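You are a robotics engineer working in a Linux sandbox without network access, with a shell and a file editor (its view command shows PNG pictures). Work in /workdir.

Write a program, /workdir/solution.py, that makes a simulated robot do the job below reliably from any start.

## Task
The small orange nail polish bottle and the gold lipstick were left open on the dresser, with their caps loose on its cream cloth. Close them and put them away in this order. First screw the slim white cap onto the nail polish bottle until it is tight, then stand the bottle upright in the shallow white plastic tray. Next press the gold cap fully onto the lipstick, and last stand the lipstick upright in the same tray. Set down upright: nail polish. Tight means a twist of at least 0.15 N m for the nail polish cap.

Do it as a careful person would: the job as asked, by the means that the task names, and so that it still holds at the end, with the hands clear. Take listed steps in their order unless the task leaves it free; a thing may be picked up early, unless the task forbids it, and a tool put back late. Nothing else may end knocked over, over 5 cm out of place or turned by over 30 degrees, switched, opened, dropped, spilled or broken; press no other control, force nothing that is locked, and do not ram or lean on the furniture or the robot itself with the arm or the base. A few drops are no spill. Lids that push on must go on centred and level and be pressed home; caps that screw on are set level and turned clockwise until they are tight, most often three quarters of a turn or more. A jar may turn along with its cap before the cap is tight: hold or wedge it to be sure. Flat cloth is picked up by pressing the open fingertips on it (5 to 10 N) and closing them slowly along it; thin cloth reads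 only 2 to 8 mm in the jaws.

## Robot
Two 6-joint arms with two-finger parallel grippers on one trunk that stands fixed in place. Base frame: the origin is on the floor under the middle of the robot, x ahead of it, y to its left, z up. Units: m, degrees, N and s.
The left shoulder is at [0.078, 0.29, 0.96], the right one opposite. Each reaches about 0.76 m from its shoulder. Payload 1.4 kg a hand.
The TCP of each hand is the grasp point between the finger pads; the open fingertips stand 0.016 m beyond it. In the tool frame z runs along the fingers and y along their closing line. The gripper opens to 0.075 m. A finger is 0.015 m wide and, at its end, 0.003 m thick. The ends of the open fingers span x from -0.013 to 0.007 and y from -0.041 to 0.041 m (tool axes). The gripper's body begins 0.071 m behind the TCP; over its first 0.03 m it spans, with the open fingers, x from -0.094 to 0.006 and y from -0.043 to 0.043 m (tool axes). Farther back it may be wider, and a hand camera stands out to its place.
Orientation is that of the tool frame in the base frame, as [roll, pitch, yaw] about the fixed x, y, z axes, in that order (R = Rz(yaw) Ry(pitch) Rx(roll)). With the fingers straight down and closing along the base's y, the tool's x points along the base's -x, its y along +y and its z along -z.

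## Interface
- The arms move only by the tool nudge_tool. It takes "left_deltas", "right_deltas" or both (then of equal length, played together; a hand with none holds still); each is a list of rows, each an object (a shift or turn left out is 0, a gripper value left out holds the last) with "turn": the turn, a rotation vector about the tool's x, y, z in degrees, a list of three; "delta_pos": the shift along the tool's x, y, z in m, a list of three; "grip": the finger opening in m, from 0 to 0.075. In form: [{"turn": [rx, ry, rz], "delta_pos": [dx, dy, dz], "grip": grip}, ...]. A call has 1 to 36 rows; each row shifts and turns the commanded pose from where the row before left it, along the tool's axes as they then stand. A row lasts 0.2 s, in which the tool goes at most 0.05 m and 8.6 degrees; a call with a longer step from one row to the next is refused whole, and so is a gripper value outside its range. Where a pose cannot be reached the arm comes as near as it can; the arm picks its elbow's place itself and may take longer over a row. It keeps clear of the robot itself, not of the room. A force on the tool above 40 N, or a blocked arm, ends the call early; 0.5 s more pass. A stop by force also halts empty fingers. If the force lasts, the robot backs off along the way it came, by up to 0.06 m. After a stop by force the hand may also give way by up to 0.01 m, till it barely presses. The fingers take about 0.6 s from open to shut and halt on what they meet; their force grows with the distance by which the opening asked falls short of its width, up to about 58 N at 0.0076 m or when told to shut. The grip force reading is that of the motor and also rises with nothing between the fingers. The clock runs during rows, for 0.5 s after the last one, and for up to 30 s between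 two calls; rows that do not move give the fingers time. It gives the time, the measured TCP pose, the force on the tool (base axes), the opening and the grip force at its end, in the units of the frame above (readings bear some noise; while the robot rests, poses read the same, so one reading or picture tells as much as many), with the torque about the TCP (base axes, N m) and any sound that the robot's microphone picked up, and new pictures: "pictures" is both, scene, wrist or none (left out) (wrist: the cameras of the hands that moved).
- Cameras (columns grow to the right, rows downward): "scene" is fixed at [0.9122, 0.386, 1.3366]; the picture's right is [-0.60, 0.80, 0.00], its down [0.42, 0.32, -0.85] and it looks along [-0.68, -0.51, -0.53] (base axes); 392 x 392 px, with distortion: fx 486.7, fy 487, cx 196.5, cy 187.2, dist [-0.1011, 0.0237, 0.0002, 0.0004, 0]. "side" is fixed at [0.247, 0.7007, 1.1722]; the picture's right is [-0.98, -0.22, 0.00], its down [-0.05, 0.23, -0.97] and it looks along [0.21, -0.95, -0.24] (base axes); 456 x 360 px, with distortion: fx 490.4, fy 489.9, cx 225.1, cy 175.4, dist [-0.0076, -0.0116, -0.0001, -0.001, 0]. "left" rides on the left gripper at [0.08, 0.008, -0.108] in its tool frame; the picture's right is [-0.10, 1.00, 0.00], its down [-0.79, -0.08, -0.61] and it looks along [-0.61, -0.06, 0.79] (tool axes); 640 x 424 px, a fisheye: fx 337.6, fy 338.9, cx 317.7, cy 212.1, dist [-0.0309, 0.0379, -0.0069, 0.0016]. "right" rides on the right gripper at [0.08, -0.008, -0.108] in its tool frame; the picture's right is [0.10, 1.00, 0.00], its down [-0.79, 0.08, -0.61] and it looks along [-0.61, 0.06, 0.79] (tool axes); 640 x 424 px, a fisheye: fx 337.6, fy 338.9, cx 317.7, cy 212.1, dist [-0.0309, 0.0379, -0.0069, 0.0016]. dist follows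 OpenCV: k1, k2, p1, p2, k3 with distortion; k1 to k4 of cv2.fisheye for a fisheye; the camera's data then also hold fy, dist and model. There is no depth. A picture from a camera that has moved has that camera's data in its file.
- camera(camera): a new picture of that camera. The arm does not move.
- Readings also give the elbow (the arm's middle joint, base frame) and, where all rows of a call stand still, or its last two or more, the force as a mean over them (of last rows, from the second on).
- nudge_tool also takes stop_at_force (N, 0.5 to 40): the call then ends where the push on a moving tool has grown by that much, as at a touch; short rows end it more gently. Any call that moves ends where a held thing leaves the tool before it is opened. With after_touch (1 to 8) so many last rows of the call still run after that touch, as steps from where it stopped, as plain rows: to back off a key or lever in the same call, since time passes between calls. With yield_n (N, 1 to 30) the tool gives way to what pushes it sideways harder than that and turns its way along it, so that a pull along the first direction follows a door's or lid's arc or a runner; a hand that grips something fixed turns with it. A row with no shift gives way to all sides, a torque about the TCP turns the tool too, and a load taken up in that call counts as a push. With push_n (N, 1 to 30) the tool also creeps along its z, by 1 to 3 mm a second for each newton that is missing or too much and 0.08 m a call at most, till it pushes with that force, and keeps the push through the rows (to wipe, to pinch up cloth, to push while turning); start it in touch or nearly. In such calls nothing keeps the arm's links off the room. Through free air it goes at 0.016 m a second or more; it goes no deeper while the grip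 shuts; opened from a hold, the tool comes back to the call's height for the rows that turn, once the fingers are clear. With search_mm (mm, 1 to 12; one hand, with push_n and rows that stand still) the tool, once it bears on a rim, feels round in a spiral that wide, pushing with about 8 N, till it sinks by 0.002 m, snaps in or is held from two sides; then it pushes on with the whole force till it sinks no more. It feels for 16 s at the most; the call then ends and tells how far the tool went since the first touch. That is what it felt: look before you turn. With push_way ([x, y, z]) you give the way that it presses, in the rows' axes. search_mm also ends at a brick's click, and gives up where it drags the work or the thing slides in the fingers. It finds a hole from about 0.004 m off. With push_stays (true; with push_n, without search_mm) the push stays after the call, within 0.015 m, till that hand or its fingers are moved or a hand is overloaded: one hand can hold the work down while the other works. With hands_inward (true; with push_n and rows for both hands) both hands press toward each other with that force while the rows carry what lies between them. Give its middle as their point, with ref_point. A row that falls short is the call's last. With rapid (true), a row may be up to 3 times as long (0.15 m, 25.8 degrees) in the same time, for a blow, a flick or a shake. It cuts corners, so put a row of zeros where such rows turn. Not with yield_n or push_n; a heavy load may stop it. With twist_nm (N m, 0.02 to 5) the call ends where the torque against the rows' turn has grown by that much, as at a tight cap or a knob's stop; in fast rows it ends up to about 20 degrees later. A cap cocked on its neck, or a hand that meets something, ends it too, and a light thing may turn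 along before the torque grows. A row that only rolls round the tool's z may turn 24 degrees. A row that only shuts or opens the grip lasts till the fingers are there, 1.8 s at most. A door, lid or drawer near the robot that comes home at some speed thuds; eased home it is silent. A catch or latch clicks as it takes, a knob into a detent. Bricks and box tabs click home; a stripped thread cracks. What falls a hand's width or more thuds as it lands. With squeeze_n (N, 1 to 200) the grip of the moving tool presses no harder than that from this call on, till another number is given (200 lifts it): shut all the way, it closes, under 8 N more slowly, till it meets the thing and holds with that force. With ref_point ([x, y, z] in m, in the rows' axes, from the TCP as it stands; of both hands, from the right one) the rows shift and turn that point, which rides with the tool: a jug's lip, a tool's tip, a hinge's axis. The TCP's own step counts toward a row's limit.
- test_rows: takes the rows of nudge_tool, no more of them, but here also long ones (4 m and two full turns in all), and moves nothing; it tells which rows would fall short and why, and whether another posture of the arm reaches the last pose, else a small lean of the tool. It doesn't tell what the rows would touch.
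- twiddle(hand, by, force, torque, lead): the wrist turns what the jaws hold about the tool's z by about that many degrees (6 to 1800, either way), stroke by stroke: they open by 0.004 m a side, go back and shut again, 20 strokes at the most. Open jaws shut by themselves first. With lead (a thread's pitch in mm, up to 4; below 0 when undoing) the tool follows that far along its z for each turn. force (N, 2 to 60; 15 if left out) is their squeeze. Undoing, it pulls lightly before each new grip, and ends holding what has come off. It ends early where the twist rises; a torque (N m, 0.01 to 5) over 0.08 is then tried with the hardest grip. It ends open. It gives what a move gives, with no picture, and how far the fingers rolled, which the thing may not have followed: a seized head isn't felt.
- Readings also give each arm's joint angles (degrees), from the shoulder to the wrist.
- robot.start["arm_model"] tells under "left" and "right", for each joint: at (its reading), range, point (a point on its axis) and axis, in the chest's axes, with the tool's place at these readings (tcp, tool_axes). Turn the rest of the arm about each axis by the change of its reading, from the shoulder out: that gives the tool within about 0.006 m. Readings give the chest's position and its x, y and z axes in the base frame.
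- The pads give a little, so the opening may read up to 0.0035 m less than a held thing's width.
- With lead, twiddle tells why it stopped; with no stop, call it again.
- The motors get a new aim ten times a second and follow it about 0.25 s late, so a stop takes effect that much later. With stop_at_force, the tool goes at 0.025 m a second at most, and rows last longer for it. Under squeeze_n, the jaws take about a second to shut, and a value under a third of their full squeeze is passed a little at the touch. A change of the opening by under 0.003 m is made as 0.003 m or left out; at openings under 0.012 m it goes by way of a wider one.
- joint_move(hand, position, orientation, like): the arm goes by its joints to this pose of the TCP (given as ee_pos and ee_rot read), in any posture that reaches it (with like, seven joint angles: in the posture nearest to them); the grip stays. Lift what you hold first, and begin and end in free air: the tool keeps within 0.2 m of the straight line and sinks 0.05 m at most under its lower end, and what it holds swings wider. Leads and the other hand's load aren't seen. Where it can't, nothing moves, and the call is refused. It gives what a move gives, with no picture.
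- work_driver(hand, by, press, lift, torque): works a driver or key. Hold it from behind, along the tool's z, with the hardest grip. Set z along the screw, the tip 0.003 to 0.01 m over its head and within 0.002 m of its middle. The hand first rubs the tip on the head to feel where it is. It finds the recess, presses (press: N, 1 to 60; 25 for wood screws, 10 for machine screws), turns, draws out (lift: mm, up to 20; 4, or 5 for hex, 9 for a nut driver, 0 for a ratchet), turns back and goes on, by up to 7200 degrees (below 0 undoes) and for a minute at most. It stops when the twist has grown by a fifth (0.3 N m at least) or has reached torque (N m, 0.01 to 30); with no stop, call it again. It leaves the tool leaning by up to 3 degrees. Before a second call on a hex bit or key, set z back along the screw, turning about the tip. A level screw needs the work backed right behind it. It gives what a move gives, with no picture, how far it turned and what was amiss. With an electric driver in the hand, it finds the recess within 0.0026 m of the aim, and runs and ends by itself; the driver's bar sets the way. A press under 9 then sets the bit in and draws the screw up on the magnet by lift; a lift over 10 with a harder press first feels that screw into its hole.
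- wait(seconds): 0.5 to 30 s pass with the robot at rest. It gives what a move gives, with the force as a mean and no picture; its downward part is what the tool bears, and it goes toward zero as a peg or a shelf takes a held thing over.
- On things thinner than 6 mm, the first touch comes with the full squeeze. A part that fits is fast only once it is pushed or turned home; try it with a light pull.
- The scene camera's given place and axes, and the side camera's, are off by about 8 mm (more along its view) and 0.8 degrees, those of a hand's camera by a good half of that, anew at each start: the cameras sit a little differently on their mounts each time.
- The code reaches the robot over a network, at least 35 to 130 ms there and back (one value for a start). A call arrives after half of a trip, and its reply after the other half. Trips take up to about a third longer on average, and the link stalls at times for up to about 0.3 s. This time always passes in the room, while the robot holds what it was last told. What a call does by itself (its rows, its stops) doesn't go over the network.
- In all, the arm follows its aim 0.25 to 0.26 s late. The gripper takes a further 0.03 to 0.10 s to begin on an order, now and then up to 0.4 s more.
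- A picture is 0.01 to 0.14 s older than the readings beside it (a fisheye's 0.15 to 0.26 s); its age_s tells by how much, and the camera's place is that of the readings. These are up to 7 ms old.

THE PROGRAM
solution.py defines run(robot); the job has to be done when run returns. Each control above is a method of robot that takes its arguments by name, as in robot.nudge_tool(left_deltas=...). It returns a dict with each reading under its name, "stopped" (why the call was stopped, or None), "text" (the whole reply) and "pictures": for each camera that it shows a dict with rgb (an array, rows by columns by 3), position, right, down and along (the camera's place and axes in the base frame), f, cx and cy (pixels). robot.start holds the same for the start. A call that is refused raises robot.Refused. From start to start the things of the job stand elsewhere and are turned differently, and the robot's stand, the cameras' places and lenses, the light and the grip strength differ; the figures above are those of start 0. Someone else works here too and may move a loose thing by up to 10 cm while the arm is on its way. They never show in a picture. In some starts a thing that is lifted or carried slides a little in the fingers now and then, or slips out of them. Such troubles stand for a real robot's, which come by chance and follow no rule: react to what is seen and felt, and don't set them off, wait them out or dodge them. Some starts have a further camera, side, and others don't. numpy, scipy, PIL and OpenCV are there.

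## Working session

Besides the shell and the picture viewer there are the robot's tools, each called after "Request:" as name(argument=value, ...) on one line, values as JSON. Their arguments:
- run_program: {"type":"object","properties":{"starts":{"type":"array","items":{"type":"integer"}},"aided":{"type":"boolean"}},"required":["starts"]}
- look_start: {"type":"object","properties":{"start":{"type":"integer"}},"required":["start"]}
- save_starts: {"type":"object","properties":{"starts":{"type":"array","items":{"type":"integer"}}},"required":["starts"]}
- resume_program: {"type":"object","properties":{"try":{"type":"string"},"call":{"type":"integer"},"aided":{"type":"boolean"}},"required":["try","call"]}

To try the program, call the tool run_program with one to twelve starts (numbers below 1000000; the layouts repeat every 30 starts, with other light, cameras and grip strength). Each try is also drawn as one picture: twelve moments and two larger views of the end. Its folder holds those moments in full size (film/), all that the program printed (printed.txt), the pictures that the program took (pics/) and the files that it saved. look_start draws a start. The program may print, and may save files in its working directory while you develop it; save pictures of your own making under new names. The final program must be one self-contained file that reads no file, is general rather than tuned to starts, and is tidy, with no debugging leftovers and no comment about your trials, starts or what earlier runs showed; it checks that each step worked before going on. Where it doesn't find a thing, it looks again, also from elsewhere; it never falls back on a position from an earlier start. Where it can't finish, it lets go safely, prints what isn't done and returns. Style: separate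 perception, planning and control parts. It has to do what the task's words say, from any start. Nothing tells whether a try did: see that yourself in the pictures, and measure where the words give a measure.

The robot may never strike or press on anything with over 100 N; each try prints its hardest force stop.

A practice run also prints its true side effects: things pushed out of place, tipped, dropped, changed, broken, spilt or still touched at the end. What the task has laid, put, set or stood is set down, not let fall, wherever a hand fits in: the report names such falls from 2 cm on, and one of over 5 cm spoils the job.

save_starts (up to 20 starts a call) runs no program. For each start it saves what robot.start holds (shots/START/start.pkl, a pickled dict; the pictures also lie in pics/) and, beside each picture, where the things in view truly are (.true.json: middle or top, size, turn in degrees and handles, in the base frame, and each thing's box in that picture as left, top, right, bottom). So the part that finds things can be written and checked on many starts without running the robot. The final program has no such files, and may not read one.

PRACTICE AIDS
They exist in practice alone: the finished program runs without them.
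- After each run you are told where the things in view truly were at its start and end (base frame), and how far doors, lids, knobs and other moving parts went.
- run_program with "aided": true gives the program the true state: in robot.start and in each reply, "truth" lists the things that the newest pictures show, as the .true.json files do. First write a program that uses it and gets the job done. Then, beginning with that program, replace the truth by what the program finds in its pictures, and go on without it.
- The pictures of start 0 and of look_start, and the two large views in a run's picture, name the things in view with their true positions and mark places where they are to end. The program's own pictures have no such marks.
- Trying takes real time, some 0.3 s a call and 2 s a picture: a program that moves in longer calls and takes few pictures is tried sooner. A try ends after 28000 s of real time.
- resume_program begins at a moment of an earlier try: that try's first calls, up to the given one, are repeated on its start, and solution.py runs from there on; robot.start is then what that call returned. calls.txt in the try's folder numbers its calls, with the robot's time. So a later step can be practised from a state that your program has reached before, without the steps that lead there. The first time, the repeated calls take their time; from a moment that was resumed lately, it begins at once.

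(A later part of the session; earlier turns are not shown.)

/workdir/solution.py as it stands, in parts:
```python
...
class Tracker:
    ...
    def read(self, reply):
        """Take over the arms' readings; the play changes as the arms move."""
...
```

```bash
cd /workdir && head -c 29000 src/6_job.py
```

```text
# =============================================================================
# The job
# =============================================================================

class Skills:
    """Looking for things, taking them and setting them down, each checked by eye."""

    def __init__(self, robot):
        self.tracker = Tracker(robot.start)
        self.eyes = Eyes(robot, self.tracker)
        self.right, self.left = self.hands = [Hand(robot, self.tracker, side) for side in (RIGHT, LEFT)]
        self.troubles = 0

    def plan(self, hand, **options):
        return Planner(self.tracker, hand.side, **options)

    def with_cap(self, name):
        return [name] + self.tracker.load(name)

    def other(self, hand):
        return self.left if hand is self.right else self.right

    def holder(self, name):
        return next((hand for hand in self.hands if name in self.tracker.load(hand.side)), None)

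    def go(self, hand, goal):
        hand.travel(self.plan(hand).route(goal))

    def rest(self, hand):
        self.go(hand, self.plan(hand).resting())

    def unknown(self):
        return [name for name in (*SOLIDS, TRAY, FRONT) if name not in self.tracker.things]

    def lose(self, name):
        """Note that a thing has to be looked for anew."""
        self.tracker.seat(name, TABLE, 0, spread(2, 2, 0, 0, 0, 0))
        self.eyes.lost.add(name)

    def whole(self, name):
        """The thing itself, or the base that it sits on."""
        return BASES[name] if self.tracker.carrier(name) in SOLIDS else name

    def survey(self):
        """Find all things, the tray and the dresser's front edge, and learn the errors of both arms."""
        eyes, tracker = self.eyes, self.tracker
        self.rest(self.right)
        for count, goal in enumerate(self.plan(self.left).overlooks() * 2, 1):
            self.go(self.left, goal)
            eyes.look(LEFT)
            eyes.find_missed()
            if count >= 4 and tracker.solids:
                if TRAY not in tracker.things:
                    eyes.find_tray()
                if FRONT not in tracker.things:
                    eyes.find_front()
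            if not self.unknown():
                planner, point = self.plan(self.right), tracker[BOTTLE][:3, 3]
                self.go(self.right, planner.watch(point, planner.outward(point), 0.19, 0.17, 20 * DEG))
                eyes.look(RIGHT)
                return
        raise Trouble("cannot find the " + " and the ".join(self.unknown()))

    def look_for(self, name):
        """Search for a lost thing, which may have fallen over: with the left hand, then over the tray with the right."""
        eyes, tray = self.eyes, self.tracker[TRAY][:3, 3]
        eyes.views = []
        for hand in (self.left, self.right):
            self.rest(self.other(hand))
            planner = self.plan(hand)
            for goal in planner.overlooks() if hand is self.left else planner.views_down(tray):
                self.go(hand, goal)
                eyes.look(hand.side)
                eyes.find(name, (0, 90) if name == WHITE_CAP else (0, 25, 45, 65, 90))
                if name not in eyes.lost:
                    return
        raise Trouble(f"cannot find the {name}")

    def stand_up(self, name):
        """Stand a fallen thing on the cloth; if it lies the wrong way for that, lay it down better."""
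        tracker, choices = self.tracker, []
        part = GOLD_CAP if GOLD_CAP in self.with_cap(name) else name
        opening = 2 * SOLIDS[part].radius + 0.014
        for hand in self.hands:
            self.put_aside(hand)
            with suppress(Trouble):
                planner = self.plan(hand, opening=opening, work=self.with_cap(name), alone=True)
                tool = planner.fallen_grasp(part, opening)
                cost = planner.crowding(tool) + 2 * abs(tool[2, 1]) - can_stand_up(tool, tracker[name])
                choices.append((cost + 0.2 * (hand is self.right), hand, tool))
        if not choices:
            raise Trouble(f"the fallen {name} is out of reach")
        _, hand, tool = min(choices, key=lambda choice: choice[0])
        self.rest(self.other(hand))
        self.take(hand, name, tool, opening, 40)
        hand.lift(0.045)
        self.put_aside(hand)

    def locate(self, name):
        """Look for a thing if it is lost, and stand it up if it has fallen over."""
        for _ in range(4):
            if name in self.eyes.lost:
                self.look_for(name)
            if is_upright(self.tracker[name]):
                return
            self.stand_up(name)
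        raise Trouble(f"the {name} does not stand")

    def sees(self, name, *hands):
        """Whether these hands' cameras show a thing, or the cap on it, where it is expected."""
        return bool({seen for hand in hands for seen in self.eyes.look(hand.side)} & set(self.with_cap(name)))

    def confirm(self, name, *hands):
        """Look at a thing; it has to be where it is expected, or still to be felt between the fingers."""
        if not self.sees(name, *hands):
            self.tracker.loosen(name, spread(4, 4, 1, 1, 1, 0) * (self.tracker.carrier(name) not in SOLIDS))
            if not self.sees(name, *hands) and not (self.holder(name) and self.holder(name).is_holding):
                self.lose(self.whole(name))
                raise Trouble(f"the {name} is not where it was")

    def take(self, hand, name, tool, opening, squeeze, watcher=None):
        """Close in on a standing thing by eye and grip it; tool is the planned pose."""
        tracker, watcher = self.tracker, watcher or hand
        grasp = inverse(tracker[name]) @ tool
        hand.grip(opening)
        self.go(hand, shifted(backed(tool, Planner.STAND_OFF), UP * 0.015))
        for distance, step in ((0.03, 10 * MM), (0, 5 * MM)):
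            self.confirm(name, watcher)
            hand.settle(backed(tracker[name] @ grasp, distance), step, 1 * MM, 2)
        self.eyes.look(watcher.side)
        if np.linalg.norm(difference(hand.pose, tracker[name] @ grasp)[:3]) > 1.2 * MM:
            hand.settle(tracker[name] @ grasp, 5 * MM, 1 * MM)
        self.shut(hand, [part for part in self.with_cap(name) if (inverse(tracker[part]) @ tool)[2, 3] > 0][-1], squeeze)
        tracker.pinch(name, hand.side)
        self.eyes.look(watcher.side)

    def shut(self, hand, name, squeeze):
        if not -7 * MM < hand.grip(0, squeeze) - 2 * SOLIDS[name].radius < 4 * MM:
            if not self.holder(name):
                self.lose(self.whole(name))
            raise Trouble(f"the fingers missed the {name}")

    def pick(self, hand, name, height, pitch, squeeze, then_to=None):
        self.put_aside(hand)
        self.locate(name)
        opening = 2 * SOLIDS[name].radius + 0.022
        tool = self.plan(hand, opening=opening, work=self.with_cap(name)).grasp(
            name, height, pitch, then_to, swerve=[0, 15 * DEG, -15 * DEG][self.troubles % 3])
        self.take(hand, name, tool, opening, squeeze)
        hand.lift(0.02)

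    def release(self, hand):
        """Open the fingers and draw them back."""
        hand.grip(min(hand.opening + 0.022, Hand.OPEN))
        hand.travel([shifted(backed(hand.pose, 0.04), UP * 0.005)])

    def hover(self, hand, name, feet, height):
        """Bring the held thing over the best of the (cost, point) feet; return that point."""
        tool = self.plan(hand).bring(name, feet, height)
        foot = (tool @ inverse(hand.pose) @ self.tracker[name])[:3, 3]
        self.go(hand, shifted(tool, UP * height))
        self.confirm(name, hand, self.other(hand))
        return foot

    def touch_down(self, hand, tool):
        """Lower the hand to a pose, and on until its load is felt to rest."""
        hand.settle(shifted(tool, UP * 0.012), 5 * MM, 1.5 * MM, 2)
        goal = hand.pose
        for fall in (0.015, 0.004, 0.004, 0.004):
            goal = shifted(goal, -UP * fall)
            hand.sink(goal, fall, lift_first=False)
            if hand.pose[2, 3] - goal[2, 3] > 3 * MM:
                return
        raise Trouble(f"the {hand.side} hand's load finds nothing to rest on")

    def set_down(self, hand, name, foot):
        """Stand the held thing on a point below it, and let go."""
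        tracker = self.tracker
        self.touch_down(hand, held_upright(hand.pose, tracker[name], foot, hand_azimuth(hand.pose)))
        tracker.seat(name, TABLE, foot[2] - tracker.table_height, spread(2, 2, 0, 0, 0, 0))
        tracker.loosen(name, spread(0, 0, 1.5, 0, 0, 0))
        self.release(hand)
        self.confirm(name, hand, self.other(hand))

    def lay_down(self, hand, name):
        tool = self.plan(hand).lay(name)
        self.go(hand, shifted(tool, UP * 0.03))
        self.touch_down(hand, tool)
        self.tracker.hand_over(name, TABLE, spread(3, 3, 1, 3, 3, 0))
        self.release(hand)

    def put_aside(self, hand):
        """Put what a hand holds on the cloth, upright if its grip allows that."""
        for name in self.tracker.load(hand.side)[:1]:
            if can_stand_up(hand.pose, self.tracker[name]):
                self.set_down(hand, name, self.hover(hand, name, self.plan(hand).cloth_feet(0.06), 0.025))
            else:
                self.lay_down(hand, name)

    def get_clear(self, hand):
        """After a mishap: see what a hand still holds, and take it away from the work."""
        tracker, load = self.tracker, self.tracker.load(hand.side)
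        hand.anchor()
        if load:
            hand.grip(0, 45)
            if hand.is_holding:
                return hand.lift(max(0, tracker.table_height + 0.07 - tracker[load[0]][2, 3]))
            self.lose(load[0])
        if any(np.linalg.norm(hand.pose[:3, 3] - tracker.middle(name)) < 0.04 for name in tracker.solids):
            self.release(hand)
        self.rest(hand)


class Fitting:
    """Lowers the cap in the left hand onto a narrow neck while both cameras watch.

    The arm is coarser than the fit, but a stroke repeats well. So each stroke is
    rehearsed just above the neck and trimmed, and only then carried through.
    """

    # Aims (forward, left) round the neck's middle in mm, against the cameras' own errors.
    AIMS = [(-0.2, 0), (-0.6, 0), (-1, 0), (0.4, 0), (-0.3, 0.5), (-0.3, -0.5), (-1.4, 0), (0.9, 0),
            (-0.9, 0.5), (-0.9, -0.5), (0.3, 0.5), (0.3, -0.5), (-1.9, 0), (1.4, 0)]

    def __init__(self, skills, cap, base, rim):
        """Bring the cap over its base, whose rim is at this height, with the right camera looking on."""
        self.skills, self.eyes, self.tracker, self.hand = skills, skills.eyes, skills.tracker, skills.left
        self.cap, self.base, self.rim, self.trim, self.goal = cap, base, rim, np.zeros(3), None
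        foot = self.tracker[base][:3, 3]
        above = foot + UP * (SOLIDS[base].height + 0.025)
        tool = skills.plan(self.hand, work=[base], alone=True).bring(cap, [(0, above)], -0.025)
        self.azimuth = hand_azimuth(tool)
        skills.go(skills.right, skills.plan(skills.right, other_goal=shifted(tool, -UP * 0.03)).watch(
            foot + UP * rim, self.azimuth + 75 * DEG, 0.1, 0.04, 48 * DEG))
        skills.confirm(base, skills.right)
        self.backdrops = {LEFT: None, RIGHT: self.eyes.views[-1]}
        skills.go(self.hand, tool)
        self.look()

    @property
    def gap(self):
        """From the base's foot to the cap's mouth."""
        poses = self.tracker.poses()
        return poses[self.cap][:3, 3] - poses[self.base][:3, 3]

    def look(self):
        """Follow the cap and its base with both cameras; tell whether the bottle's neck is bare."""
        unseen, bare = {self.base, self.cap}, False
        for side, backdrop in self.backdrops.items():
            unseen -= set(self.eyes.look(side, (self.base, self.cap), backdrop))
            bare |= self.base == BOTTLE and self.eyes.shows_neck()
        if unseen:
            self.eyes.lost |= unseen - {self.cap}
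            raise Trouble(f"the {unseen.pop()} is not where it was")
        return bare

    def rehearse(self, gap, stroke, within):
        for count in range(7):
            foot = self.tracker[self.base][:3, 3] + gap + self.trim
            self.goal = held_upright(self.hand.pose, self.tracker[self.cap], foot, self.azimuth)
            self.hand.sink(self.goal, stroke)
            if not count:
                self.look()
            miss = self.gap - gap
            self.trim -= max(0.9 / (count + 1), 0.35) * np.clip(miss, -3 * MM, 3 * MM)
            if np.linalg.norm(miss[:2]) < within and abs(miss[2]) < 1.5 * MM:
                break

    def lower(self, height):
        """Carry the last stroke on until the cap's mouth would be at this height."""
        fall = self.gap[2] - height
        self.goal = shifted(self.goal, -UP * fall)
        self.hand.sink(self.goal, fall, lift_first=False)

    def enter(self, stroke):
        """Get the cap's mouth past the rim."""
        for aim in self.AIMS:
            self.rehearse(rotation(UP * self.azimuth) @ [*aim, 2.5] * MM + UP * self.rim, stroke, 0.55 * MM)
            self.lower(self.rim - 4.5 * MM)
            self.tracker.loosen(self.base, spread(1, 1, 0.1, 1, 1, 0))
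            if not self.look() and self.gap[2] < self.rim - 2 * MM:
                return
            self.tracker.seat(self.base, TABLE, 0, spread(0.5, 0.5, 0, 0, 0, 0))
            self.tracker.loosen(self.cap, spread(1, 1, 1.5, 0, 0, 0))
        raise Trouble(f"the {self.cap} does not go onto the {self.base}")


class Job(Skills):
    """The steps of the job, in their order."""

    CAP_SET_ON = 0.0394
    SLEEVE_RIM, CAP_RESTING, CAP_SNAPPED = 0.0495, 0.0275, 0.0263
    # The task's 0.15 N m, plus the wrist's own friction and a margin for the readings' errors.
    TIGHT = 0.15 + 0.06 + 0.07

    PATIENCE = 8

    def __init__(self, robot):
        super().__init__(robot)
        self.closed = set()

    def is_gold_cap_on(self):
        mouth = place(inverse(self.tracker[LIPSTICK]), self.tracker[GOLD_CAP][:3, 3])
        return np.linalg.norm(mouth[:2]) < 8 * MM and mouth[2] < self.SLEEVE_RIM - 5 * MM

    def is_stowed(self, name):
        tracker = self.tracker
        stands = tracker.carrier(name) == TABLE and name not in self.eyes.lost and is_upright(tracker[name])
        return stands and tracker.floor_at(tracker.middle(name)) > tracker.table_height

    def open_steps(self):
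        """The steps that are still to do, in their order, as (words, method)."""
        steps = [("find the things", self.survey, lambda: True),
                 ("set the white cap on the nail polish", self.cap_bottle, lambda: self.tracker.carrier(WHITE_CAP) == BOTTLE),
                 ("screw the white cap tight", self.screw, lambda: BOTTLE in self.closed),
                 ("stand the nail polish in the tray", self.stow_bottle, lambda: self.is_stowed(BOTTLE)),
                 ("set the gold cap on the lipstick", self.cap_lipstick, self.is_gold_cap_on),
                 ("press the gold cap home", self.press, lambda: LIPSTICK in self.closed),
                 ("stand the lipstick in the tray", self.stow_lipstick, lambda: self.is_stowed(LIPSTICK))]
        return [(words, step) for words, step, is_done in steps if self.unknown() or not is_done()]

    def check_white_cap(self, *hands):
        """Make sure that the white cap is still on the bottle."""
        self.confirm(BOTTLE, *hands)
        if self.eyes.shows_neck():
            self.lose(WHITE_CAP)
            raise Trouble("the white cap has come off")

    def fetch_cap(self, cap, height, squeeze, rise):
        """Have a cap's base standing free and the cap in the left hand, which is to go this high over the base."""
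        base = BASES[cap]
        if self.holder(base) or self.eyes.missed[cap]:
            self.put_aside(self.left)
        self.locate(base)
        if not self.holder(cap):
            self.pick(self.left, cap, height, 41 * DEG, squeeze, place(self.tracker[base], UP * rise))

    def cap_bottle(self):
        tracker = self.tracker
        self.fetch_cap(WHITE_CAP, 0.026, 30, 0.1)
        Fitting(self, WHITE_CAP, BOTTLE, SOLIDS[BOTTLE].height).enter(12 * MM)
        tracker.seat(BOTTLE, TABLE, 0, spread(1, 1, 0, 0, 0, 0))
        tracker.put(WHITE_CAP, BOTTLE, shifted(tracker[BOTTLE], UP * self.CAP_SET_ON), spread(0.1, 0.1, 1, 0.3, 0.3, 0.1))
        self.release(self.left)
        self.check_white_cap(*self.hands)

    def twist(self, readings):
        """The twist (N m) that the right hand puts on the cap, as a mean of so many readings."""
        replies = [self.right.reply] + [self.right.call("wait", seconds=0.5) for _ in range(readings - 1)]
        return np.mean([reply["right_torque"] for reply in replies], axis=0) @ self.tracker[BOTTLE][:3, 2]

    def quarter_turn(self, stiffness):
        """Turn the gripped cap clockwise, in shorter steps as it gets stiff; return the twist that it took lately."""
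        right, start, angle = self.right, self.right.pose, 0
        while angle < 80 * DEG:
            step = min(np.interp(stiffness, [0.09, 0.15, 0.22], [15, 5, 2]) * DEG, 90 * DEG - angle)
            right.roll(start, angle, angle + step)
            angle, stiffness = angle + step, max(self.twist(1), 0.9 * stiffness)
            if self.twist(1) > 0.85 * self.TIGHT and self.twist(5) > self.TIGHT:
                self.closed.add(BOTTLE)
                break
        right.ease()
        right.grip(0.03)
        right.roll(start, angle, 0)
        return stiffness

    def hold_bottle(self):
        """Take the bottle from the side; if there is no room for that, move it to the front first."""
        left, right = self.left, self.right
        self.locate(BOTTLE)
        planner = self.plan(left, opening=0.047, work=(BOTTLE, WHITE_CAP), alone=True)
        tool = planner.level_grasp()
        if min(planner.gaps(tool)) < 0.25:
            self.rest(right)
            self.pick(left, BOTTLE, 0.02, 55 * DEG, 45)
            self.put_aside(left)
            tool = self.plan(left, opening=0.047, work=(BOTTLE, WHITE_CAP), alone=True).level_grasp()
        self.go(right, self.plan(right, other_goal=shifted(tool, UP * 0.05)).watch(
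            place(self.tracker[BOTTLE], UP * 0.035), hand_azimuth(tool) + 100 * DEG, 0.12, 0.07, 45 * DEG))
        self.take(left, BOTTLE, tool, 0.047, 55, watcher=right)
        left.lift(0.02)

    def screw(self):
        """Hold the bottle in the left hand and turn the cap with the right."""
        tracker, left, right = self.tracker, self.left, self.right
        if not self.holder(BOTTLE):
            self.hold_bottle()
        tool = self.plan(left, alone=True).screwing_pose()
        right.grip(0.03)
        cap = tool @ inverse(left.pose) @ tracker[WHITE_CAP]
        azimuth = self.plan(right, alone=True).turning(cap, hand_azimuth(tool))[1]
        self.go(right, pose(tool[:3, 3] + UP * 0.14 - heading(azimuth) * 0.06, hand_axes(azimuth, 20 * DEG)))
        self.go(left, tool)
        self.check_white_cap(left, right)
        height = np.clip(0.007 + place(inverse(tracker[BOTTLE]), left.pose[:3, 3])[2], 0.025, 0.038)
        right.settle(down_the_axis(tracker[WHITE_CAP], 0.057, azimuth), within=1.5 * MM, tries=2)
        stiffness = 0.2
        for _ in range(10):
            self.confirm(BOTTLE, left, right)
            right.settle(down_the_axis(tracker[WHITE_CAP], height, azimuth), 5 * MM, 1 * MM)
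            self.shut(right, WHITE_CAP, 45)
            tracker.loosen(WHITE_CAP, spread(0, 0, 1, 0, 0, 0))
            tracker.loosen(BOTTLE, spread(1, 1, 1, 2, 2, 0))
            stiffness = self.quarter_turn(stiffness)
            if BOTTLE in self.closed:
                return right.travel([backed(right.pose, 0.035)])
        raise Trouble("the white cap does not get tight")

    def view_tray(self, watcher, name, turn):
        """Look at the tray from where the other hand will not need room to bring a thing."""
        planner, middle = self.plan(self.other(watcher), alone=True), place(self.tracker[TRAY], UP * Tray.HEIGHT)
        planner = self.plan(watcher, other_goal=shifted(planner.bring(name, planner.tray_feet(name)), UP * 0.05))
        self.go(watcher, planner.watch(middle, planner.outward(middle) + turn, 0.13, 0.12, 30 * DEG))
        self.eyes.look(watcher.side)

    def stow(self, name):
        """Stand a closed thing in the tray, which the other hand's camera watches."""
        if not self.holder(name):
            self.locate(name)
            if self.is_stowed(name):
                return
            self.pick(self.left, name, 0.058, 35 * DEG, 40, place(self.tracker[TRAY], UP * 0.1))
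        hand = self.holder(name)
        watcher = self.other(hand)
        watcher.grip(Hand.OPEN)
        self.eyes.views = []
        self.view_tray(watcher, name, 0)
        if not self.eyes.sees_tray():
            for turn in (25 * DEG, -25 * DEG):
                self.view_tray(watcher, name, turn)
            if not self.eyes.find_tray():
                raise Trouble("cannot find the tray")
            self.view_tray(watcher, name, 0)
        foot = self.hover(hand, name, self.plan(hand).tray_feet(name), 0.055)
        if not self.eyes.sees_tray():
            raise Trouble("the tray is not where it was")
        self.set_down(hand, name, foot)

    def pass_bottle(self):
        """The right hand takes the bottle by its tight cap, since the level left hand does not fit into the tray."""
        left, right, bottle = self.left, self.right, self.tracker[BOTTLE]
        left.travel([held_upright(left.pose, bottle, bottle[:3, 3], hand_azimuth(left.pose))])
        planner = self.plan(right, opening=0.034, alone=True)
        self.take(right, BOTTLE, planner.grasp(WHITE_CAP, 0.02, 0, place(self.tracker[TRAY], UP * 0.1)), 0.034, 45)
        self.release(left)
        self.confirm(BOTTLE, right, left)

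    def stow_bottle(self):
        if self.holder(BOTTLE) is self.left and self.left.opening > 0.02:
            self.pass_bottle()
        self.stow(BOTTLE)

    def cap_lipstick(self):
        self.right.grip(Hand.OPEN)
        self.fetch_cap(GOLD_CAP, 0.034, 50, 0.135)
        fitting = Fitting(self, GOLD_CAP, LIPSTICK, self.SLEEVE_RIM)
        fitting.rehearse(UP * (SOLIDS[LIPSTICK].height + 3 * MM), 8 * MM, 0.8 * MM)
        fitting.lower(self.SLEEVE_RIM + 7 * MM)
        fitting.enter(6 * MM)
        fitting.lower(self.CAP_RESTING - 2 * MM)
        fitting.look()
        if fitting.gap[2] > self.CAP_RESTING + 4 * MM:
            raise Trouble("the gold cap sticks on the sleeve")

    def press_cap(self):
        aside = (self.tracker[LIPSTICK] - self.tracker[GOLD_CAP])[:3, 3] * [1, 1, 0]
        self.left.press(shifted(self.left.pose, aside), 35)

    def draw_near(self):
        """Slide the lipstick by its loose cap toward the arm, and let go."""
        tracker, left = self.tracker, self.left
        planner = self.plan(left, work=[LIPSTICK])
        tool = planner.bring(GOLD_CAP, [(cost, foot + UP * (self.CAP_RESTING + 4 * MM))
                                        for cost, foot in planner.cloth_feet(0.08)])
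        left.lift(4 * MM)
        left.slide(tool, 3 * MM)
        tracker.put(LIPSTICK, TABLE, pose([*tracker[GOLD_CAP][:2, 3], tracker.table_height]), spread(2, 2, 0.3, 2, 2, 0.1))
        self.confirm(LIPSTICK, left)
        fall = tracker[GOLD_CAP][2, 3] - tracker.table_height - self.CAP_RESTING + 1 * MM
        left.sink(shifted(left.pose, -UP * fall), fall, lift_first=False)
        left.grip(0.04)
        tracker.seat(LIPSTICK, TABLE, 0, spread(1, 1, 0, 0, 0, 0))
        tracker.put(GOLD_CAP, LIPSTICK, shifted(tracker[LIPSTICK], UP * self.CAP_RESTING), spread(0.3, 0.3, 0.5, 1, 1, 0.1))

    def press(self):
        """Press the cap until it snaps, if need be nearer to the arm and from above, and try it by lifting."""
        tracker, left = self.tracker, self.left
        self.rest(self.right)
        left.snapped = False
        if self.holder(GOLD_CAP):
            self.press_cap()
            if not left.snapped:
                self.draw_near()
        if not left.snapped:
            self.locate(LIPSTICK)
            planner = self.plan(left, work=[LIPSTICK, GOLD_CAP])
            self.take(left, GOLD_CAP, planner.grasp(GOLD_CAP, 0.032, 28 * DEG, place(tracker[TRAY], UP * 0.1)), 0.04, 55)
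            self.press_cap()
        left.lift(0.02)
        self.eyes.look(LEFT, ())
        if self.eyes.shows(LIPSTICK, tracker[LIPSTICK], 5 * MM):
            raise Trouble("the gold cap does not hold on the lipstick")
        cap = tracker[GOLD_CAP]
        tracker.put(LIPSTICK, LEFT, cap @ pose(-UP * self.CAP_SNAPPED), spread(1.5, 1.5, 1.5, 2, 2, 0.1))
        tracker.put(GOLD_CAP, LIPSTICK, cap, spread(0.1, 0.1, 0.5, 0.1, 0.1, 0.1))
        self.closed.add(LIPSTICK)

    def stow_lipstick(self):
        self.stow(LIPSTICK)
        for name in (BOTTLE, LIPSTICK):
            self.confirm(name, *self.hands)

    def run(self):
        while self.open_steps() and self.troubles < self.PATIENCE:
            if not attempt(*self.open_steps()[0]):
                self.troubles += 1
                for hand in self.hands:
                    attempt("get clear", self.get_clear, hand)
        undone = [words for words, _ in self.open_steps()]
        for hand in (self.left, self.right):
            attempt("let go", self.put_aside, hand)
            attempt("draw back", self.rest, hand)
        print("Not done: " + "; ".join(undone) + "." if undone else "Done.")


def attempt(words, step, *arguments):
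    """Carry out a step; tell whether it went without trouble."""
    try:
        step(*arguments)
    except Trouble as trouble:
        print(f"Trying to {words}: {trouble}")
        return False
    return True


def run(robot):
    Job(robot).run()
```

```bash
cd /workdir && tail -c +29001 src/6_job.py; cat dev.py x.py ed.py build.py ck.py
```

```text
# ---------------------------------------------------------------- dev harness
import pickle, os, time, traceback, copy, sys
np.set_printoptions(precision=2, suppress=True, linewidth=200)
TN = {BOTTLE: 'nail polish', WHITE_CAP: 'nail polish cap', LIPSTICK: 'lipstick', GOLD_CAP: 'lipstick cap'}
SN = {BOTTLE: 'B', WHITE_CAP: 'W', LIPSTICK: 'L', GOLD_CAP: 'G'}
def log(*a):
    with open('trace.txt', 'a') as f: print(f'[{R.n}]', *a, file=f)
class Logged:
    def __init__(s, robot):
        s.r = robot; s.start = robot.start; s.Refused = robot.Refused; s.log = []; s.truth = {}; s.n = 0; s.note(None, {}, robot.start)
    def note(s, name, kw, o):
        for t in o.get('truth') or []: s.truth[t['name'] + ('_top' if 'top' in t else '')] = dict(t, n=s.n)
        e = dict(o); e['pictures'] = {k: {a: b for a, b in p.items() if a != 'rgb'} for k, p in (o.get('pictures') or {}).items()}
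        s.log.append((s.n, name, kw, e))
        if s.n and (o.get('heard') or o.get('stopped')): log('!!', o.get('heard'), o.get('stopped'))
    def __getattr__(s, name):
        if name.startswith('__') or name == 'r': raise AttributeError(name)
        f = getattr(s.r, name)
        def g(**kw):
            s.n += 1; o = f(**kw); s.note(name, kw, o); return o
        return g
    def __getstate__(s): return {k: v for k, v in s.__dict__.items() if k not in ('r', 'Refused', 'start')}
    def __setstate__(s, d): s.__dict__.update(d)
    def save(s): pickle.dump(s.log, open('log.pkl', 'wb'))
class _P(pickle.Pickler):
    def persistent_id(s, o):
        if isinstance(o, type) and globals().get(o.__name__) is o and o.__module__ == __name__: return o.__name__
class _U(pickle.Unpickler):
    def persistent_load(s, n): return globals()[n]
def checkpoint(job):
    v, job.eyes.views = job.eyes.views, []
    _P(open(f'ck_{R.n}.pkl', 'wb'), 2).dump((R, job)); job.eyes.views = v
def P(p): return '(%.0f %.0f %.0f az%.0f p%.0f)' % (*(p[:3, 3] * 1e3), hand_azimuth(p) / DEG, np.degrees(np.arccos(-p[2, 2])))
def tell(h, tag='', goal=None):
    o = h.reply; s = h.side
    e = '' if goal is None else 'err %s' % (difference(goal, h.pose)[:3] * 1e3).round(1)
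    log(f"{s[0]} {tag} t{o['t']} {P(h.pose)} {e} F{o[s+'_ft_force']} w{o[s+'_width']}")
def wrap(cls, name, after=None, before=None):
    f = getattr(cls, name, None) if isinstance(cls, type) else cls.get(name)
    if f is None: return
    def g(*a, **k):
        if before: before(*a, **k)
        r = f(*a, **k)
        try:
            if after: after(r, *a, **k)
        except Exception as e: log('hook', name, repr(e))
        return r
    g.__name__ = name
    setattr(cls, name, g) if isinstance(cls, type) else cls.__setitem__(name, g)
def _things(m, T, view, names):
    Q = T.poses(); out = []
    for n in names:
        t = R.truth.get(TN[n]); c = place(Q[n], UP * SOLIDS[n].height / 2)
        out.append(SN[n] + ('(-)' if n not in m else '(%.2f) %s/%.0f' % (m[n], ' '.join('%.0f' % x for x in c * 1e3), np.degrees(np.arccos(min(1, Q[n][2, 2])))) + ('' if t is None or t['n'] != R.n else ' d%s/%s' % (','.join('%.0f' % x for x in (c - t['centre']) * 1e3), t['tilt']))))
    log('   see', view.side[0], '; '.join(out))
wrap(Tracker, 'follow', _things)
wrap(Tracker, 'view', before=lambda T, side, p: R.log[-1][3].__setitem__('tracker', {k: copy.deepcopy(v) for k, v in T.__dict__.items() if k != 'arms'}))
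wrap(Hand, 'settle', lambda r, h, g, *a, **k: tell(h, 'settle', g))
wrap(Hand, 'grip', lambda r, h, *a, **k: tell(h, 'grip'))
wrap(Hand, 'press', lambda r, h, *a, **k: log('press', r, 'Fz', [e[3]['left_ft_force'][2] for e in R.log[-4:]]))
wrap(Hand, 'sink', lambda r, h, g, fall, lift_first=True: lift_first or tell(h, 'sink', g))
wrap(Skills, 'go', lambda r, j, h, g: tell(h, 'go', g))
wrap(Room, 'best', lambda r, room, o, purpose, *a: log('   plan', room.side[0], purpose, P(r), 'crowd %.2f' % room.crowding(r), np.array(list(room.gaps(r))).round(1)))
def _route(r, room, goal):
    ps = [room.poses[room.side]] + r
    g = np.array([list(room.gaps(between(a, b, s))) for a, b in zip(ps, ps[1:]) for s in np.linspace(0.1, 0.9, 7)])
    if g.size and g.min() < 0.6: log('   route', len(r), g.min(axis=0).round(1), [SN.get(n, n[:4]) for n in room.frames])
wrap(Room, 'route', _route)
wrap(globals(), 'search', lambda r, v, name, *a: log('   search', SN[name], len(v), '%.2f' % r[1], None if r[0] is None else (place(r[0], UP * SOLIDS[name].height / 2) * 1e3).round(), None if r[0] is None else 'az%.0f tilt%.0f' % (azimuth_of(r[0][:3, 2]) / DEG, np.arccos(min(1, r[0][2, 2])) / DEG), 'true', [R.truth.get(TN[name], {}).get(k) for k in ('centre', 'tilt', 'n')]))
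def _tray(r, v, *a):
    t = R.truth.get('pod tray'); log('   tray', len(v), '%.2f' % r[1], None if r[0] is None else (r[0][:3, 3] * 1e3).round(), t and (t['centre'], t['n']))
wrap(globals(), 'find_tray', _tray)
wrap(globals(), 'find_hem', lambda r, v, *a: log('   hem %.2f' % r[1], azimuth_of(r[0][:3, 0]) / DEG))
_gap = lambda f: (rotation(-UP * f.azimuth) @ f.gap * 1e3).round(2)
wrap(Fitting, 'rehearse', lambda r, f, gap, *a: log('rehearsed', SN[f.cap], (rotation(-UP * f.azimuth) @ gap * 1e3).round(1), _gap(f), 'trim', (f.trim * 1e3).round(1)))
wrap(Fitting, 'lower', lambda r, f, h: log('lowered', SN[f.cap], _gap(f)))
wrap(Fitting, 'look', lambda r, f: log('   gap', _gap(f))  or r and log('   bare'))
wrap(Job, 'twist', lambda r, j, n: log('twist', n, '%.2f %.2f' % (r, -j.tracker[BOTTLE][:3, 2] @ j.right.reply['left_torque']), j.right.opening))
_cg = Tracker.check_grip
def _check_grip(T, view, name):
    c = T.covariance.trace(); _cg(T, view, name)
    if T.covariance.trace() > c * 1.00001: log('   SLID?', SN[name], view.side)
Tracker.check_grip = _check_grip
def _step(name):
    def f(j, *a, **k):
        log('==', name, 'cpu %.0f' % time.process_time()); checkpoint(j); R.save()
        if name == 'get_clear' and STOP_AT_TROUBLE: R.camera(camera=LEFT); R.camera(camera=RIGHT); raise SystemError('stop at trouble')
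    return f
for _n in ('survey', 'cap_bottle', 'screw', 'stow_bottle', 'cap_lipstick', 'press', 'stow_lipstick', 'get_clear', 'stand_up'): wrap(Job, _n, before=_step(_n))
STOP_AT_TROUBLE = False
RESUME = None
def run(robot):
    global R
    if RESUME:
        R, job = _U(open('/workdir/runs/' + RESUME, 'rb')).load(); R.r = robot; R.Refused = robot.Refused; R.start = robot.start
    else:
        R = Logged(robot); job = Job(R)
    try: job.run()
    except SystemError: pass
    except Exception: print(traceback.format_exc()[-500:])
    R.save(); print('calls', R.n, 'cpu %.0f' % time.process_time())
STOP_AT_TROUBLE=False
def sub(p,a,b,n=1):
    p={'g':'src/0_geometry.py','i':'src/1_images.py','t':'src/2_tracker.py','f':'src/3_finding.py','p':'src/4_planning.py','c':'src/5_control.py','j':'src/6_job.py'}.get(p,p)
    s=open(p).read(); assert s.count(a)>=1,(p,a); assert n==0 or s.count(a)==1,('many',a); open(p,'w').write(s.replace(a,b))
def span(p,a,b,new):
    p={'g':'src/0_geometry.py','i':'src/1_images.py','t':'src/2_tracker.py','f':'src/3_finding.py','p':'src/4_planning.py','c':'src/5_control.py','j':'src/6_job.py'}.get(p,p)
    s=open(p).read(); i=s.index(a); j=s.index(b,i+1) if b else len(s); open(p,'w').write(s[:i]+new+s[j:])
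import sys,glob
src=''.join(open(f).read() for f in sorted(glob.glob('src/[0-9]_*.py')))
for extra in sys.argv[1:]: src+=open(extra).read()
open('solution.py','w').write(src.rstrip()+'\n')
compile(src,'solution.py','exec')
print(len(src.splitlines()),'lines')
from lg import *
import lg
class Logged:
    def __setstate__(s,d): s.__dict__.update(d)
class _U(pickle.Unpickler):
    def persistent_load(s,n): return Logged if n=='Logged' else getattr(lg,n)
def ck(path): return _U(open('/workdir/runs/'+path,'rb')).load()[1]
def P(p): return '(%.0f %.0f %.0f az%.0f p%.0f)' % (*(p[:3, 3] * 1e3), hand_azimuth(p) / DEG, np.degrees(np.arccos(-p[2, 2])))
```

```bash
cd /workdir && cat src_v2/[0-9]_*.py > solution.py && python3 -c "
import ast;ast.parse(open('solution.py').read())" && tail -5 solution.py && wc -l solution.py
```

```text
def run(robot):
    Job(robot).run()


1913 solution.py
```

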